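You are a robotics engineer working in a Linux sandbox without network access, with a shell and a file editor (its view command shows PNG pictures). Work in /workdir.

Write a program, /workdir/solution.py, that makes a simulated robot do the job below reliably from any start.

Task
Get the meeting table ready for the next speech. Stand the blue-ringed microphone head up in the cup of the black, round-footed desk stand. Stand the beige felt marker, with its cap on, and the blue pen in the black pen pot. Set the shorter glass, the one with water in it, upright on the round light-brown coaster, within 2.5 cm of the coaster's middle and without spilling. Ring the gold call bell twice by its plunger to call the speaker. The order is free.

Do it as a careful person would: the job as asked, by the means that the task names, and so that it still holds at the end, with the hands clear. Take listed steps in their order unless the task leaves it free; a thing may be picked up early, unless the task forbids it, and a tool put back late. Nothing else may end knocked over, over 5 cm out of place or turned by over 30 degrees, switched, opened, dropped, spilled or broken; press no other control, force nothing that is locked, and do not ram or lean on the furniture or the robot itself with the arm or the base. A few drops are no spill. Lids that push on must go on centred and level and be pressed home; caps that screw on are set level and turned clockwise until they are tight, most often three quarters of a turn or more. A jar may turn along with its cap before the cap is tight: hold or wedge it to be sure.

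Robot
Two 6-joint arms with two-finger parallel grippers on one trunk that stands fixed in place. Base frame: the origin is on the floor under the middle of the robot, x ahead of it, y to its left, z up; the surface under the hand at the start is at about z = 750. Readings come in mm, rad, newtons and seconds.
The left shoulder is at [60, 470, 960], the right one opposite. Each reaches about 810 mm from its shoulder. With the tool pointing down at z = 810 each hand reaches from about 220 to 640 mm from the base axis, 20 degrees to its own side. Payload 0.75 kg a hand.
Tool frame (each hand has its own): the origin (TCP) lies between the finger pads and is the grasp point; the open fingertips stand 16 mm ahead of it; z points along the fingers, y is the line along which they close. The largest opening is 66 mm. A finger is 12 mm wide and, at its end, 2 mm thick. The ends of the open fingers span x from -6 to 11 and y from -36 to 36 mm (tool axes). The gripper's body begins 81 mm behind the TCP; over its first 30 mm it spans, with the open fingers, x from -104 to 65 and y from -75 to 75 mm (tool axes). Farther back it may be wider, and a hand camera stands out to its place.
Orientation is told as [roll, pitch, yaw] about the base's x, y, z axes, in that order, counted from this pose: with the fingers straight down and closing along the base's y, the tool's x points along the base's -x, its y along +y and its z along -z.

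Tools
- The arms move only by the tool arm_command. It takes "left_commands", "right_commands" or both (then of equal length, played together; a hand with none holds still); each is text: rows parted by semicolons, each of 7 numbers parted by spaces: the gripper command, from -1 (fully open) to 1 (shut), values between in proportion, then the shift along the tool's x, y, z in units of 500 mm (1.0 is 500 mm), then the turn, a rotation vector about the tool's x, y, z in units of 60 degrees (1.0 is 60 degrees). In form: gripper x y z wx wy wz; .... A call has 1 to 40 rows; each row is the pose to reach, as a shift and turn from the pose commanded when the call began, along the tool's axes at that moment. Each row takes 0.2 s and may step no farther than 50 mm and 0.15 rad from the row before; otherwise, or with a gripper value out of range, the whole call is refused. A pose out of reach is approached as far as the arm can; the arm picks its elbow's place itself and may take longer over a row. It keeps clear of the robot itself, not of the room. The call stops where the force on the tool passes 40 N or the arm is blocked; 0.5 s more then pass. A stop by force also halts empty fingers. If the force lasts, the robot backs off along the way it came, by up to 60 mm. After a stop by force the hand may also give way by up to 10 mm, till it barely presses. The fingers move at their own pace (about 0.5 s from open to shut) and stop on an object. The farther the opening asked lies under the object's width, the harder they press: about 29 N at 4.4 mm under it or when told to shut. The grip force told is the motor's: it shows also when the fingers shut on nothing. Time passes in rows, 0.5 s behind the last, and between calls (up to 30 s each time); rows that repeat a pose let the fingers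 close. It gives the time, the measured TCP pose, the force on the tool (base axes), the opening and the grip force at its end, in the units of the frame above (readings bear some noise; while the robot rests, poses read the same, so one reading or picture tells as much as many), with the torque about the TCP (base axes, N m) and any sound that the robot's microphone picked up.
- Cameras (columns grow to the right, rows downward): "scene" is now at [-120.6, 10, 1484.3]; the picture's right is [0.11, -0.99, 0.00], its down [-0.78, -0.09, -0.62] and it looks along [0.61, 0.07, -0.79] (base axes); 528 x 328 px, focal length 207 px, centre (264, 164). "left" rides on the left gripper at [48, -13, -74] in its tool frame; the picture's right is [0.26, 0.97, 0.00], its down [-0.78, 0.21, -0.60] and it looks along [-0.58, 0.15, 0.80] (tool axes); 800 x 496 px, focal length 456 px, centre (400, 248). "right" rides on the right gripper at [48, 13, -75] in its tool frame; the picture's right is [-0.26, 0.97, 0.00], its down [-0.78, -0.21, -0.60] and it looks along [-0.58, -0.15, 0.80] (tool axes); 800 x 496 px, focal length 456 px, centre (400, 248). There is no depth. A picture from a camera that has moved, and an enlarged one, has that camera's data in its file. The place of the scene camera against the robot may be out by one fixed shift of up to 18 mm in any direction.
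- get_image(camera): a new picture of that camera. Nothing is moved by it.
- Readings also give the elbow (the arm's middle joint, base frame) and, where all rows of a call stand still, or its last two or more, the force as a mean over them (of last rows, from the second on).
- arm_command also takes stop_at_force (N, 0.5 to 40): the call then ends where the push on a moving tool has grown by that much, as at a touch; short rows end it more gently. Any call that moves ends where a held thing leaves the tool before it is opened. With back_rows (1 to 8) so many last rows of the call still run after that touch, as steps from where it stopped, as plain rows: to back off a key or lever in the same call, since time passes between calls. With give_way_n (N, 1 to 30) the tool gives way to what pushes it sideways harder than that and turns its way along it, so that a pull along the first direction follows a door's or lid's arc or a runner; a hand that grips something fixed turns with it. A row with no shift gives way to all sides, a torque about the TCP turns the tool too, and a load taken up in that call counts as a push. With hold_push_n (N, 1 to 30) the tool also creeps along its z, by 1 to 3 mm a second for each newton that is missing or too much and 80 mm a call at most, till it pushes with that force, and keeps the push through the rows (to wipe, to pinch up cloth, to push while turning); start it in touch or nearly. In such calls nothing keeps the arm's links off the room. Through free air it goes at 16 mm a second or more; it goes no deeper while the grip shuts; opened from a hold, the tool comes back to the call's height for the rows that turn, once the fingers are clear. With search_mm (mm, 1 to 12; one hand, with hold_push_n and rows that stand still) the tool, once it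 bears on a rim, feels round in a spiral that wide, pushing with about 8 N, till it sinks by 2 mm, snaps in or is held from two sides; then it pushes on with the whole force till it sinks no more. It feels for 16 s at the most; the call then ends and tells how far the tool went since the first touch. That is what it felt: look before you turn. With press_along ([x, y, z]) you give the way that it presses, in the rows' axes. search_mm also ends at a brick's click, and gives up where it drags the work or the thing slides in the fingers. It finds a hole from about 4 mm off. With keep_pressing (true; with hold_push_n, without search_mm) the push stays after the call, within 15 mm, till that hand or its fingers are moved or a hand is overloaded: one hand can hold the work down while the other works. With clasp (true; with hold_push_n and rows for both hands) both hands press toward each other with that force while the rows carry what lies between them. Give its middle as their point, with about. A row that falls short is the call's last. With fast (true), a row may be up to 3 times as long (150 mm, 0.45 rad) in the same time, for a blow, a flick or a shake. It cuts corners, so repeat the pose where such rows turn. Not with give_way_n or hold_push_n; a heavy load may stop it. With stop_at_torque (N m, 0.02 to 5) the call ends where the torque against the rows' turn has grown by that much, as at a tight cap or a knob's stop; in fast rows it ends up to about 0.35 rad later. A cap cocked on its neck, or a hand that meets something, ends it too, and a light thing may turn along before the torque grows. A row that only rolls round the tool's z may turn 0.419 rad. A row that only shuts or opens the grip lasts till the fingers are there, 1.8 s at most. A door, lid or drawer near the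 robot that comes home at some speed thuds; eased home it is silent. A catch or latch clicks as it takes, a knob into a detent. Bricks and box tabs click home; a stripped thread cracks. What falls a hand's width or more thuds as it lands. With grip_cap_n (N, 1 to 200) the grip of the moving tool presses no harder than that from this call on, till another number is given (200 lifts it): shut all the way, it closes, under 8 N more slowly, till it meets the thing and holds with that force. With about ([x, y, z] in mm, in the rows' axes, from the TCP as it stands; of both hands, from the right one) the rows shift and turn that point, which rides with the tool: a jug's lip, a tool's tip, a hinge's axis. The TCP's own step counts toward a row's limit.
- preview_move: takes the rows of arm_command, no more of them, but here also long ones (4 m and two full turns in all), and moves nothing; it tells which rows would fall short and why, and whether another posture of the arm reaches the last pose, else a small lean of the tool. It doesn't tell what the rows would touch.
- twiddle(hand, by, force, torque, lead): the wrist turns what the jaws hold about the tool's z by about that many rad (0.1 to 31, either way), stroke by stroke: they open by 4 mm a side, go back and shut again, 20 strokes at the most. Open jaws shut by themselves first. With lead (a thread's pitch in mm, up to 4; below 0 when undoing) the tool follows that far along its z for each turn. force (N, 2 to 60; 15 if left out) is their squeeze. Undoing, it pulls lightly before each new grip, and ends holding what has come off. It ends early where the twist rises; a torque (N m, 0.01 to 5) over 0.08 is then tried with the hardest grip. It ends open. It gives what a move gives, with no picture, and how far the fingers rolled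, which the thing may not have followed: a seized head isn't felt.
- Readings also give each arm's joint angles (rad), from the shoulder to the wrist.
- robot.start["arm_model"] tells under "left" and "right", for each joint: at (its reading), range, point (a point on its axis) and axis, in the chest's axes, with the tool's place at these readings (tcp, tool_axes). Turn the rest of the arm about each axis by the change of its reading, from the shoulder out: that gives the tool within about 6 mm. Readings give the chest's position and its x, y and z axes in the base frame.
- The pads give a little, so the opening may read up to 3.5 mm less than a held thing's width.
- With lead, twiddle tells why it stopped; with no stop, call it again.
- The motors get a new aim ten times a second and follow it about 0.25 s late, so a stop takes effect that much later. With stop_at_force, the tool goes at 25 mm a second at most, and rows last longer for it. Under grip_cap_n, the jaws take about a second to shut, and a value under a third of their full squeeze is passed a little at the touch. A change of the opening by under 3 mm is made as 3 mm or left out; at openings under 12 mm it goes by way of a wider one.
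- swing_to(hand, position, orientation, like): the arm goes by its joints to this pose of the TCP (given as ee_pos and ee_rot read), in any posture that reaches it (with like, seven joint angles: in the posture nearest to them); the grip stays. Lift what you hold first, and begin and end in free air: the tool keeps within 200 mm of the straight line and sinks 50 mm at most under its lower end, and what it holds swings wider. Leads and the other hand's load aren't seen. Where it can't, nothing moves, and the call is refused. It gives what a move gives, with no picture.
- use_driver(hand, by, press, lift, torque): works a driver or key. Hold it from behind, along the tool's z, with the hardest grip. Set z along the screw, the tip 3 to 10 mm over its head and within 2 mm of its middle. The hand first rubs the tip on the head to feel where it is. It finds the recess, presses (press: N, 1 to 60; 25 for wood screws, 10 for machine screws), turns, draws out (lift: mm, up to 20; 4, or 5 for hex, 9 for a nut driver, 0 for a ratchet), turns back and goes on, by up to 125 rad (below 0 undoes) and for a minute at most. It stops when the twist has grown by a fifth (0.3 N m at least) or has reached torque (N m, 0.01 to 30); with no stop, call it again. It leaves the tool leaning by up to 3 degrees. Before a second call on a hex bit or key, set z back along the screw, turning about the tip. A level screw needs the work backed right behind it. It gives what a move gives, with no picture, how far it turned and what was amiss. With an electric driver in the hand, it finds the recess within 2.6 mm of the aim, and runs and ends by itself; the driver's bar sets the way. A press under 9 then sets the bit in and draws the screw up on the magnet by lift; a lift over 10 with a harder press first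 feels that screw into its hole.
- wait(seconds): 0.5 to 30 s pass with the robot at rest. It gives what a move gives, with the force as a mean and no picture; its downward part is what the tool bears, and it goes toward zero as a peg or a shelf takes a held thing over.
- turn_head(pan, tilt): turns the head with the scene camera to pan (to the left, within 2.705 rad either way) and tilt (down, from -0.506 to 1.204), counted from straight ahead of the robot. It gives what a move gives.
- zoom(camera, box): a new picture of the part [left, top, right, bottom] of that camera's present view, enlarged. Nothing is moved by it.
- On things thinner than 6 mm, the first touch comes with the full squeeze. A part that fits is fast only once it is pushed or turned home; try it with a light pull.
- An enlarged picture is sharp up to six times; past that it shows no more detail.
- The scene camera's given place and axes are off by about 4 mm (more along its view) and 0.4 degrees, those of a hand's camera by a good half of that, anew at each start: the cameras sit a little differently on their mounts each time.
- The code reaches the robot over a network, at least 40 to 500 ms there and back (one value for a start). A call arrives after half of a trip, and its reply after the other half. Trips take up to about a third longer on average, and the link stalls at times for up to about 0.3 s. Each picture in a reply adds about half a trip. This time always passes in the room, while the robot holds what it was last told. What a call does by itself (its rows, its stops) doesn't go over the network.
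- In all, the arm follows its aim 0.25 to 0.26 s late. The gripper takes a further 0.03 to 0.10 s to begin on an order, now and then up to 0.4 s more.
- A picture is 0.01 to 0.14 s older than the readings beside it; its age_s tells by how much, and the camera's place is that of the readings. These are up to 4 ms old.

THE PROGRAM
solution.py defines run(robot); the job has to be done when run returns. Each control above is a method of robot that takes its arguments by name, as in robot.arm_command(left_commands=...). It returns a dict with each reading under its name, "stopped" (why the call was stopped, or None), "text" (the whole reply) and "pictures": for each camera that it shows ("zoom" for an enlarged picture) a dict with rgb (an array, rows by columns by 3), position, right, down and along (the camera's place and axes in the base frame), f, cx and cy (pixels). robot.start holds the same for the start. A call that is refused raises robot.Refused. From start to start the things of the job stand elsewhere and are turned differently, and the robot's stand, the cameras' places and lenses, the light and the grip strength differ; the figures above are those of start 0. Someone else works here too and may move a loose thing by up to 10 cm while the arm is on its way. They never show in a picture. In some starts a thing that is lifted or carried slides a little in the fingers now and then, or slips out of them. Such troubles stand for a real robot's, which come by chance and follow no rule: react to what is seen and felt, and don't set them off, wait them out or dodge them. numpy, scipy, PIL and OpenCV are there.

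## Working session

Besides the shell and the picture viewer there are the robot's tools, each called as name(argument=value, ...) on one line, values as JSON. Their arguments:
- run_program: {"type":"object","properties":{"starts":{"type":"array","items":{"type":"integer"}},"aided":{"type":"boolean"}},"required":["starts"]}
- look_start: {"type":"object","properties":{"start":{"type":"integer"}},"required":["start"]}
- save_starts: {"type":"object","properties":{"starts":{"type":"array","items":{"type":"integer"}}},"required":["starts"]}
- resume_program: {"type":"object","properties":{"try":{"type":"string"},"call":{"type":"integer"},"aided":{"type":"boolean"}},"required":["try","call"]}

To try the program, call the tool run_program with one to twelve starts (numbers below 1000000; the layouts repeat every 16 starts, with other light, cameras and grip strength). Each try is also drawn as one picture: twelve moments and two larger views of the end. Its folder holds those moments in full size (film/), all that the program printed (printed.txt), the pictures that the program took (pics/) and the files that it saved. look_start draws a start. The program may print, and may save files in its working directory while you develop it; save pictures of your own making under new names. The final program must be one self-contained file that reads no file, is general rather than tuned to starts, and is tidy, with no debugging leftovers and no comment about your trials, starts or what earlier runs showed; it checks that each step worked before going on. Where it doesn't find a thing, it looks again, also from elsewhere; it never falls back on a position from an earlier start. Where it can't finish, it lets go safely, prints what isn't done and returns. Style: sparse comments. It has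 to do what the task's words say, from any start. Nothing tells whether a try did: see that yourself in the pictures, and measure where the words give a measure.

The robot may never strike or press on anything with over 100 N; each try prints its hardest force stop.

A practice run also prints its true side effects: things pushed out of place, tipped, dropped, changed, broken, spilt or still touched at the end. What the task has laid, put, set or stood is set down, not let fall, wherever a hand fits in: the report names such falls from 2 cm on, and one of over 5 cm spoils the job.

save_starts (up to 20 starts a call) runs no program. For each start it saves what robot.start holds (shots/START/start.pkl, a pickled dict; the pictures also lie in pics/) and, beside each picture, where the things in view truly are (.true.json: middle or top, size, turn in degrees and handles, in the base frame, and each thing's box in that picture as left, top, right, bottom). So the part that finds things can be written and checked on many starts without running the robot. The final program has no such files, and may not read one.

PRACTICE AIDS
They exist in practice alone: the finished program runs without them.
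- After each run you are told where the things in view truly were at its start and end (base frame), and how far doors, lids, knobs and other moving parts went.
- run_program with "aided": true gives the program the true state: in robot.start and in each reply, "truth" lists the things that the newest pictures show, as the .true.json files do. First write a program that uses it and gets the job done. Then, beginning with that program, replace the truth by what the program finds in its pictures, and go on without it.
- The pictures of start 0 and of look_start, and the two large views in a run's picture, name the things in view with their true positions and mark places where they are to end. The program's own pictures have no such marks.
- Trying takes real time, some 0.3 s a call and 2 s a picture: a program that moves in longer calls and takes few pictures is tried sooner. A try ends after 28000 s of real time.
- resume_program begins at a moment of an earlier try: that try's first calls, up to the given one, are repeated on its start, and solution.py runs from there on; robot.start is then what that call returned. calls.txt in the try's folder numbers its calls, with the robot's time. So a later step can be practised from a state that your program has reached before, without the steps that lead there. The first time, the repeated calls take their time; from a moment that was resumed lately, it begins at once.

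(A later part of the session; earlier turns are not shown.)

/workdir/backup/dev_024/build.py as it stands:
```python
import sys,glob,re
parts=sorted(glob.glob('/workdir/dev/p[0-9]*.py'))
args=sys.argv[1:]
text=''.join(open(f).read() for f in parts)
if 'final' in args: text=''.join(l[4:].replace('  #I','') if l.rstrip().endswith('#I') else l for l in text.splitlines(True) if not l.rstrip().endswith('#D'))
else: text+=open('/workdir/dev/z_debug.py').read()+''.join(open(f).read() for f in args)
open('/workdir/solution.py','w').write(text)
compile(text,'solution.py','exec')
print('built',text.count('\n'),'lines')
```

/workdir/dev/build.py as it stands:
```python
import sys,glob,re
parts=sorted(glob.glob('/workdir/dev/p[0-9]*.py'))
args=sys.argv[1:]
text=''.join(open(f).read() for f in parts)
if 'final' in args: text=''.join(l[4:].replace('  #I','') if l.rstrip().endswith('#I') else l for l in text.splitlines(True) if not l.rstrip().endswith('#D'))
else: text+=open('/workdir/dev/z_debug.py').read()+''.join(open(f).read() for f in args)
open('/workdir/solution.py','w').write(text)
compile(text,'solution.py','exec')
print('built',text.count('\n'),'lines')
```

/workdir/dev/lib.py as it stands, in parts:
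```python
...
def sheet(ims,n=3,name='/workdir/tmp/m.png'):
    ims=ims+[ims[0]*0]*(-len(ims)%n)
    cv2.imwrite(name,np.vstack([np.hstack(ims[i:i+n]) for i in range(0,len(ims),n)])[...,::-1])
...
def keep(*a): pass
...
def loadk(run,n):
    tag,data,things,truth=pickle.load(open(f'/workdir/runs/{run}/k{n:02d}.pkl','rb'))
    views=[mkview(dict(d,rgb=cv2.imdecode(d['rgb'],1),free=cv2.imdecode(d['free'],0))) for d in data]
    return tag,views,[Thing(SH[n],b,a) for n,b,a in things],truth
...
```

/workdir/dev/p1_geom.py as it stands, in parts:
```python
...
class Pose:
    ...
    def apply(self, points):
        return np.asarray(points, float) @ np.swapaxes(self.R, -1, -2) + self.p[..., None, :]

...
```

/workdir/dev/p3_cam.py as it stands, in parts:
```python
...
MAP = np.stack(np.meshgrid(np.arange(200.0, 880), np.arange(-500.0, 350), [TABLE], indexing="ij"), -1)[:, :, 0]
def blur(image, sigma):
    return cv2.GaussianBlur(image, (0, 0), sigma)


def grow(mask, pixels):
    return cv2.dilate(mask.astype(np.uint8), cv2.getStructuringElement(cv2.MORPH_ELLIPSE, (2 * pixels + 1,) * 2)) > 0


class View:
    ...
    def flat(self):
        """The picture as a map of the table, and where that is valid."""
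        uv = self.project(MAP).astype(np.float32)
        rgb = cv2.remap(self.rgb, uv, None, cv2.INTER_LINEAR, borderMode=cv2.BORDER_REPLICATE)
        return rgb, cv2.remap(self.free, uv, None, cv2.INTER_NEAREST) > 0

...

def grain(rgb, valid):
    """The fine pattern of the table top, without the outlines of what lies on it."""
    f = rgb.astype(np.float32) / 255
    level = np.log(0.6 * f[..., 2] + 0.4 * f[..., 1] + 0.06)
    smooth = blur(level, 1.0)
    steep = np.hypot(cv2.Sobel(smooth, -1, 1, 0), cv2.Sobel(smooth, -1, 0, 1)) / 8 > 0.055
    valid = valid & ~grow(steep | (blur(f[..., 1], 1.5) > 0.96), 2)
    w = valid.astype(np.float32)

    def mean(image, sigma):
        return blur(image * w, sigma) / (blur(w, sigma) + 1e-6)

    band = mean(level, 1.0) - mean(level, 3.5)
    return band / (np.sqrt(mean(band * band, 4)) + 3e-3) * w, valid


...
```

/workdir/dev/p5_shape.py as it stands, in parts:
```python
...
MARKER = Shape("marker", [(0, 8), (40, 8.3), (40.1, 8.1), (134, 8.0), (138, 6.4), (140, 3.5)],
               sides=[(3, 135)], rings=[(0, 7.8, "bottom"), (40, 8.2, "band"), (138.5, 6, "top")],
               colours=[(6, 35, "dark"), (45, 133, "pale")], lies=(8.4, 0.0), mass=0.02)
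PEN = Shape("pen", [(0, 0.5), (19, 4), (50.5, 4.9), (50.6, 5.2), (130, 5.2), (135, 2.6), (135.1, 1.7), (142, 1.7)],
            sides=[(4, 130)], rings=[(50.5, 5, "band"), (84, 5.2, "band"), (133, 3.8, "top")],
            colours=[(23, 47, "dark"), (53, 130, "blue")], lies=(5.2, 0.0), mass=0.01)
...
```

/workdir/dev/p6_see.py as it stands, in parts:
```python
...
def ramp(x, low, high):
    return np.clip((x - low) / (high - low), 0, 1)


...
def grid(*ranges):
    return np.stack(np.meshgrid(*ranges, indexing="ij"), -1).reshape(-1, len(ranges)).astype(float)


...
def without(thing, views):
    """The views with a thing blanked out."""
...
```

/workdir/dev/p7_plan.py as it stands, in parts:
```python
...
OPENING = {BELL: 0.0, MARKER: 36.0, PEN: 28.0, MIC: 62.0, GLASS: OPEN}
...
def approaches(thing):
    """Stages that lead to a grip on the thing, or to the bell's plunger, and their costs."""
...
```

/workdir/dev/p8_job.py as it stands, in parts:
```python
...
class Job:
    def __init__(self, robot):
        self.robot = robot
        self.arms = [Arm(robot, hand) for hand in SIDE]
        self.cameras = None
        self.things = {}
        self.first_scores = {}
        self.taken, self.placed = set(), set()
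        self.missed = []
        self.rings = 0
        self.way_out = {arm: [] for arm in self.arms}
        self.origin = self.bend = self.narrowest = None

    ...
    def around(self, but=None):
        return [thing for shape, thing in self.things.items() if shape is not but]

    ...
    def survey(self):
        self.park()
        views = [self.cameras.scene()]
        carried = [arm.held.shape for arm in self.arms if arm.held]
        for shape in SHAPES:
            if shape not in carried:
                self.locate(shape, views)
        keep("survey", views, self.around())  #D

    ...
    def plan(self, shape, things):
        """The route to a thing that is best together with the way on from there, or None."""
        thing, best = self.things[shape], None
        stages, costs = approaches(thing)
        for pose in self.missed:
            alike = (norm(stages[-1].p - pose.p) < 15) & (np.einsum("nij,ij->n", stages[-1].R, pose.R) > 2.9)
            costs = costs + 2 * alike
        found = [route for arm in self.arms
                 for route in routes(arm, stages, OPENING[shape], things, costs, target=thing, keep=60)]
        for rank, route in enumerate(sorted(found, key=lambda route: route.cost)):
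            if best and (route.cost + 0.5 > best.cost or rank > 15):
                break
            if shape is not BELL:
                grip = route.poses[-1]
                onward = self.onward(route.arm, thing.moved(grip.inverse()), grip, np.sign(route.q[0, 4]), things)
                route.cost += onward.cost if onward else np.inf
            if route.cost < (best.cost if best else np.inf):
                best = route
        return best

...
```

View /workdir/tmp/m.png

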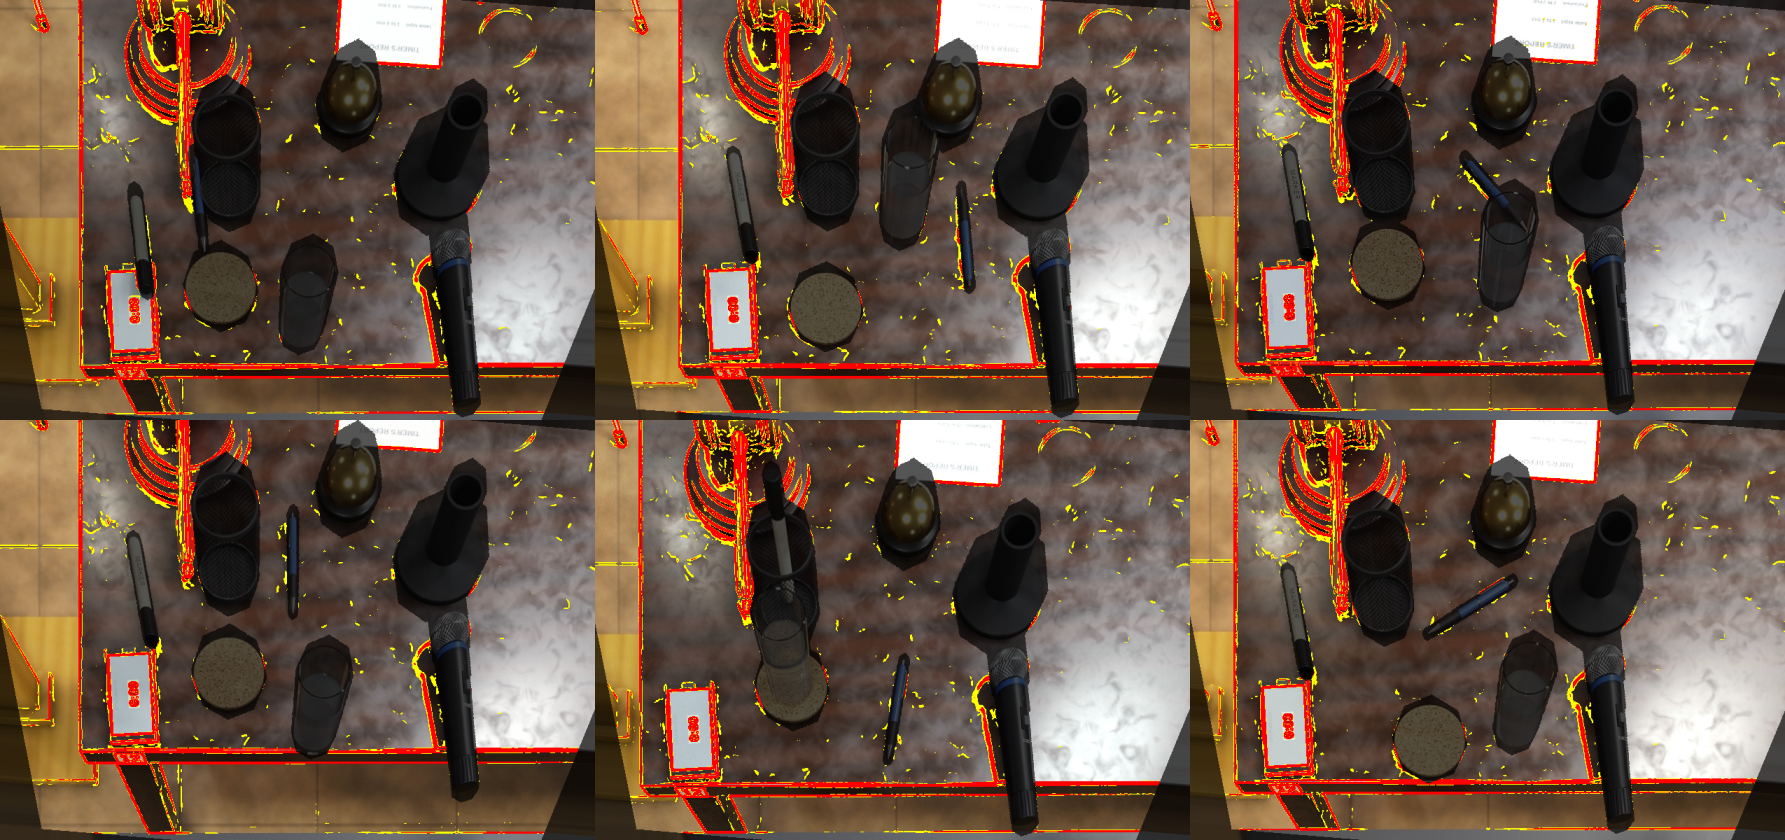

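```bash
cd /workdir && python - <<'E'
def sub(p,old,new):
    s=open(p).read(); assert s.count(old)==1,(p,old); open(p,'w').write(s.replace(old,new))
sub('dev/p3_cam.py','''def grain(rgb, valid):
    """The fine pattern of the table top, without the outlines of what lies on it."""
    f = rgb.astype(np.float32) / 255
    level = np.log(0.6 * f[..., 2] + 0.4 * f[..., 1] + 0.06)
    smooth = blur(level, 1.0)
    steep = np.hypot(cv2.Sobel(smooth, -1, 1, 0), cv2.Sobel(smooth, -1, 0, 1)) / 8 > 0.055
    valid = valid & ~grow(steep | (blur(f[..., 1], 1.5) > 0.96), 2)
''','''def shading(rgb):
    """A picture's brightness on a log scale, and how steeply that changes."""
    f = rgb.astype(np.float32) / 255
    level = np.log(0.6 * f[..., 2] + 0.4 * f[..., 1] + 0.06)
    smooth = blur(level, 1.0)
    return level, np.hypot(cv2.Sobel(smooth, -1, 1, 0), cv2.Sobel(smooth, -1, 0, 1)) / 8


def grain(rgb, valid):
    """The fine pattern of the table top, without the outlines of what lies on it."""
    level, slope = shading(rgb)
    valid = valid & ~grow((slope > 0.055) | (blur(rgb[..., 1] / 255, 1.5) > 0.96), 2)
''')
open('dev/p6_see.py','a').write('''

def clutter(view, things):
    """A map of the table that goes from 0 to 1 near the outlines of anything but the known things."""
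    for thing in things:
        view = without(thing, [view])[0]
    rgb, valid = view.flat()
    outlines = (shading(rgb)[1] > 0.1) & ~grow(~valid, 5)
    return ramp(blur(outlines.astype(np.float32), 9), 0.02, 0.14)
''')
sub('dev/p8_job.py','''        self.cameras = None
''','''        self.cameras = self.clutter = None
''')
sub('dev/p8_job.py','''        keep("survey", views''','''        self.clutter = clutter(views[0], self.around())
        keep("survey", views''')
sub('dev/p8_job.py','''        stages, costs = approaches(thing)
''','''        stages, costs = approaches(thing)
        if shape in (PEN, MARKER):
            tips = stages[-1].apply(grid([-3, 8], np.array([-1, 1]) * (OPENING[shape] / 2 + 3), [12]))
            costs = costs + 3 * ndimage.map_coordinates(self.clutter, (tips - MAP[0, 0]).T[:2], order=1).max(0)
''')
E
cat dev/t_state.py; cat > dev/t_clut.py <<'E'
exec(open('/workdir/dev/lib.py').read())
import re
for run,k in [('025_start51',10),('025_start51',17),('024_start36',19)]+[(r.split('/')[-1],1) for r in sorted(glob.glob('/workdir/runs/02[45]_*'))]:
    tag,views,things,_=loadk(run,k)
    c=clutter(views[0],things)
    out=[]
    for t in things:
        if t.shape in (PEN,MARKER) and abs(t.axis[2])<.3:
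            stages,costs=approaches(t)
            tips = stages[-1].apply(grid([-3, 8], np.array([-1, 1]) * (OPENING[t.shape] / 2 + 3), [12]))
            x=3 * ndimage.map_coordinates(c, (tips - MAP[0, 0]).T[:2], order=1).max(0)
            n=len(x)//2
            out.append(f'{t.shape.name} far {x[:n].min():.1f}-{x[:n].max():.1f} zero {x[n:].min():.1f}-{x[n:].max():.1f}')
    print(run,k,out)
E
python dev/t_clut.py
```

```text
__name__='x'
exec(open('dev/t_plan.py').read())
import re
def state(run,k):
    job=mkjob(2)
    line=[l for l in open(f'runs/{run}/out.txt') if 'calibrated' in l][0]
    x=np.array(re.findall(r'\[([^\]]*)\]',line)[1].split(),float)
    for arm,e in zip(job.arms,x[6:].reshape(2,-1)): arm.true=Build(arm.side,e*ARM_ERRORS)
    job.things={t.shape:t for t in loadk(run,k)[2]}
    return job
025_start51 10 ['pen far 1.0-3.0 zero 0.0-0.0', 'marker far 0.0-0.0 zero 0.0-1.7']
025_start51 17 ['marker far 0.0-0.0 zero 0.0-1.8']
024_start36 19 ['pen far 0.0-0.0 zero 0.0-0.0']
024_start114 1 ['marker far 0.0-0.0 zero 0.0-0.0', 'pen far 0.0-0.0 zero 0.0-0.0']
024_start33 1 ['marker far 0.0-0.0 zero 0.0-0.0', 'pen far 0.0-0.0 zero 0.0-0.0']
024_start36 1 ['marker far 0.0-0.0 zero 0.0-0.0', 'pen far 0.0-0.0 zero 0.0-0.0']
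024_start38 1 ['marker far 0.0-0.0 zero 0.0-0.0', 'pen far 0.0-0.0 zero 0.0-0.0']
024_start40 1 ['marker far 0.0-0.0 zero 0.0-0.0', 'pen far 0.0-0.0 zero 0.0-0.0']
024_start41 1 ['marker far 0.0-0.0 zero 0.0-0.0', 'pen far 0.0-0.0 zero 0.0-0.0']
024_start42 1 ['marker far 0.0-0.0 zero 0.0-0.0', 'pen far 0.0-0.0 zero 0.0-0.0']
024_start43 1 ['marker far 0.0-0.0 zero 0.0-0.0', 'pen far 0.0-0.0 zero 0.0-0.0']
024_start44 1 ['marker far 0.0-0.0 zero 0.0-0.0', 'pen far 0.0-0.0 zero 0.0-0.0']
024_start45 1 ['marker far 0.0-0.0 zero 0.0-0.0', 'pen far 0.0-0.0 zero 0.0-0.0']
024_start82 1 ['marker far 0.0-0.0 zero 0.0-0.0', 'pen far 0.0-0.0 zero 0.0-0.0']
024_start98 1 ['marker far 0.0-0.0 zero 0.0-0.0', 'pen far 0.0-0.0 zero 0.0-0.0']
025_start36 1 ['marker far 0.0-0.0 zero 0.0-0.0', 'pen far 0.0-0.0 zero 0.0-0.0']
025_start46 1 ['marker far 0.0-0.0 zero 0.0-0.0', 'pen far 0.0-0.0 zero 0.0-0.0']
025_start47 1 ['marker far 0.0-0.0 zero 0.0-0.0', 'pen far 0.0-0.0 zero 0.0-0.0']
025_start48 1 ['marker far 0.0-0.0 zero 0.0-0.0', 'pen far 0.0-0.0 zero 0.0-0.0']
025_start49 1 ['marker far 0.0-0.0 zero 0.0-0.0', 'pen far 0.0-0.0 zero 0.0-0.0']
025_start51 1 ['marker far 0.0-0.0 zero 0.0-0.0', 'pen far 0.0-0.0 zero 0.0-0.0']
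025_start52 1 ['marker far 0.0-0.0 zero 0.0-0.0', 'pen far 0.0-0.0 zero 0.0-0.0']
025_start53 1 ['marker far 0.0-0.0 zero 0.0-0.0', 'pen far 0.0-0.0 zero 0.0-0.0']
025_start54 1 ['marker far 0.0-0.0 zero 0.0-0.0', 'pen far 0.0-0.0 zero 0.0-0.0']
025_start55 1 ['marker far 0.0-0.0 zero 0.0-0.0', 'pen far 0.0-0.0 zero 0.0-0.0']
025_start56 1 ['marker far 0.0-0.0 zero 0.0-0.0', 'pen far 0.0-0.0 zero 0.0-0.0']
025_start57 1 ['marker far 0.0-0.0 zero 0.0-0.0', 'pen far 0.0-0.0 zero 0.0-0.0']
```

```bash
cd /workdir && python - <<'E'
def sub(p,old,new):
    s=open(p).read(); assert s.count(old)==1,(p,old); open(p,'w').write(s.replace(old,new))
sub('dev/p6_see.py','''    return ramp(blur(outlines.astype(np.float32), 9), 0.02, 0.14)
''','''    filled = ~grow(~grow(outlines, 28), 28)
    return ramp(blur(filled.astype(np.float32), 8), 0.03, 0.25)
''')
sub('dev/p6_see.py','near the outlines of anything but','on and near anything but')
E
python dev/t_clut.py | grep -v "'marker far 0.0-0.0 zero 0.0-0.0', 'pen far 0.0-0.0 zero 0.0-0.0'"; python - <<'E'
exec(open('/workdir/dev/lib.py').read())
ims=[]
for run,k in [('025_start51',10),('025_start46',1),('025_start52',1)]:
    tag,views,things,_=loadk(run,k)
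    t=time.time();c=clutter(views[0],things);print(time.time()-t)
    im=views[0].flat()[0].astype(float); im=(im*(1-.6*c[...,None])+.6*c[...,None]*np.array([255,0,0])).astype(np.uint8)
    ims.append(cv2.resize(np.ascontiguousarray(im[::-1,::-1][80:]),None,fx=.6,fy=.6,interpolation=cv2.INTER_AREA))
sheet(ims,3)
E
```

```text
025_start51 10 ['pen far 1.0-3.0 zero 0.0-0.0', 'marker far 0.0-0.0 zero 3.0-3.0']
025_start51 17 ['marker far 0.0-0.0 zero 3.0-3.0']
024_start36 19 ['pen far 0.0-0.0 zero 0.0-0.0']
0.10250997543334961
0.09891009330749512
0.09915471076965332
```

View /workdir/tmp/m.png

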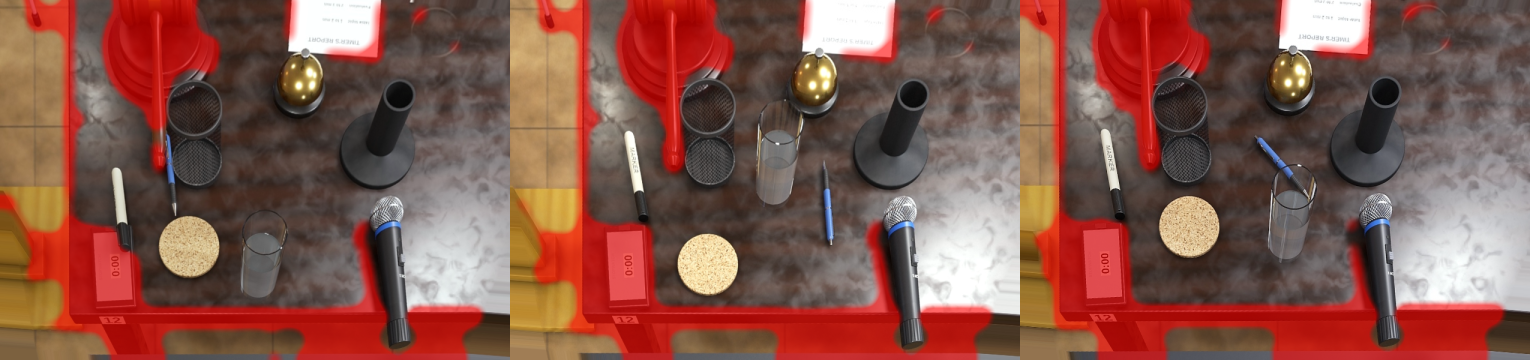

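```bash
cd /workdir && grep -E 'locate pen |SETBACK|plan |gripped|end' runs/022_start31/out.txt | grep -v 'pen pot' | cut -c1-160; echo; grep -B7 -A8 SETBACK runs/022_start26/out.txt | grep -v kept | cut -c1-160; sed -i 's/self.clutter = clutter/self.clutter = clutter/' dev/p8_job.py; grep -n "def mkjob" -A12 dev/t_plan.py; python dev/build.py
```

```text
 138 c63    61s locate pen 0.38 [(array([456.1, -19.5, 755.2]), 0.38)]
 138 c63    61s plan bell right 1.34 [  34.   55.   59.  -24.   26. -146.] [ 0.7  0.2 -0.7]
 248 c97   113s locate pen 0.38 [(array([456. , -19.3, 755.2]), 0.38), (array([456. , -19.3, 755.2]), 0.38)]
 263 c97   113s plan pen right 4.59 [ 37.  52.  65.  -0.  59. 105.] [ 0.1  0.  -1. ]
 350 c113  161s gripped 11.0 [-0.   0.5 -0.4]
 364 c116  168s SETBACK the right arm was stopped in row 14 (right hand): the held thing left the tool; the commanded pose is now the measured one
 399 c129  175s locate pen 0.43 [(array([499.3,  31.6, 871.2]), 0.07)]
 415 c129  175s plan marker left 2.01 [ 43.  36. 101. -35.  32. -93.] [ 0.4  0.1 -0.9]
 495 c142  222s gripped 15.9 [-0.6 -0.  -0.2]
 709 c192  293s locate pen 0.44 [(array([499.3,  31.7, 871.8]), 0.07)]
 711 c192  293s plan water glass left 0.85 [49. 49. 76. 70. 39. 84.] [-0.1 -0.8 -0.6]
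 779 c209  329s gripped 59.4 [ 0.3 -0.  -0. ]
 932 c247  379s locate pen 0.49 [(array([565.3,  83.6, 755.7]), 0.07)]
 951 c250  392s locate pen 0.44 [(array([524.4, 103.6, 755.7]), 0.06)]
 962 c254  398s locate pen None [(array([548.4, 102.8, 755.7]), 0.07)]
 974 c258  404s locate pen 0.22 [(array([498.4,  60.6, 755.7]), 0.01)]
 989 c263  412s locate pen None [(array([498.4,  60.6, 755.7]), 0.01)]
1004 c268  419s locate pen 0.34 [(array([516.3,  55.4, 755.7]), 0.07)]
1024 c274  429s locate pen None [(array([506.1,  44.6, 755.7]), 0.09)]
1043 c280  438s locate pen 0.44 [(array([518.6, 102.2, 755.7]), 0.07)]
1060 c284  445s locate pen None [(array([498.4,  60.6, 755.7]), 0.01)]
1067 c285  449s SETBACK the pen was not found
1091 c294  449s locate pen 0.48 [(array([563.9,  79.2, 755.7]), 0.07)]
1091 c294  449s plan microphone right 0.46 [ 35.  28. 112.  -1.  40.  30.] [ 0.1  0.  -1. ]
1155 c308  481s gripped 35.4 [0.2 0.2 0. ]
1381 c359  550s locate pen 0.48 [(array([474.8, -55.2, 755.2]), 0.48), (array([496.5,  32.1, 871.9]), 0.07)]
1386 c359  550s plan pen right 3.56 [ 46.  55.  60. -15.  61. -60.] [ 0.3 -0.1 -1. ]
1461 c376  592s gripped 8.1 [-0.1  0.  -0.2]
1588 c411  645s locate pen 0.1 [(array([544.7,  36. , 894.1]), 0.22)]
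1625 c427  661s locate pen in pot 0.21 [539.4  36.6 894.8] 0.3 [544.7  36.  894.1] 0.28
1625 c427  661s end

 603 c158  232s plan marker left 2.01 [ 42.  36. 100. -33.  34. -97.] [ 0.4  0.1 -0.9]
 638 c163  256s confirm marker [-0.4  0.   0. ] 0.5 1.27 (array([-0.4, -0. ,  0. ]), 0.5)
 650 c166  262s confirm marker [0.2 0.3 0. ] 0.4 0.53 (array([40. ,  5.4,  0. ]), 0.22)
 668 c171  275s at grip [-0.6  0.2  0.2]
 672 c172  276s gripped 16.1 [ 0.1 -0.6  0. ]
 683 c174  281s SETBACK the marker is not in the left hand
 705 c185  287s locate pen pot 0.38 [(array([533.1,  72.9, 750. ]), 0.38), (array([533.2,  72.9, 750. ]), 0.38)]
 706 c185  287s locate desk stand 0.54 [(array([ 554.2, -226.1,  750. ]), 0.54), (array([ 554.2, -226.1,  750. ]), 0.54)]
 707 c185  287s locate coaster 0.54 [(array([332.9,  51.8, 750. ]), 0.54), (array([332.9,  51.8, 750. ]), 0.54)]
 708 c185  287s locate bell 0.49 [(array([654.6, -96.3, 750. ]), 0.49), (array([654.6, -96.3, 750. ]), 0.49)]
 709 c185  287s locate water glass 0.47 [(array([ 347. , -104.7,  750. ]), 0.47), (array([ 347. , -104.7,  750. ]), 0.47)]
 709 c185  287s locate microphone 0.37 [(array([ 227.2, -259.6,  763.2]), 0.37), (array([ 227.1, -259.7,  763.2]), 0.37)]
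 711 c185  287s locate marker 0.53 [(array([440.6, 163.4, 758.4]), 0.53), (array([538.5, 105. , 756.8]), 0.06)]
 711 c185  287s locate pen in pot 0.12 [529.6  30.2 894. ] 0.23 [532.3  29.7 893.9] 0.22
3:def mkjob(k):
4-    st=pickle.load(open(f'shots/{k}/start.pkl','rb'));r=R_();r.start=st
5-    T={}
6-    for f in glob.glob(f'shots/{k}/pics/*.true.json'):
7-        for t in json.load(open(f))['things']:
8-            if 'centre' in t: T[t['name']]=t
9-    job=Job(r)
10-    for sh in SHAPES:
11-        p=truepose(sh,T)
12-        if p is not None: job.things[sh]=Thing(sh,*p)
13-    for a in job.arms:
14-        a.swing=(lambda a: lambda q: (setattr(a,'q',q),setattr(a,'n',getattr(a,'n',0)+1)))(a);a.rest=lambda:None
15-    job.cameras=R_();job.cameras.head=Pose(np.array([-120.,10,1484]),np.eye(3))
built 1824 lines
```

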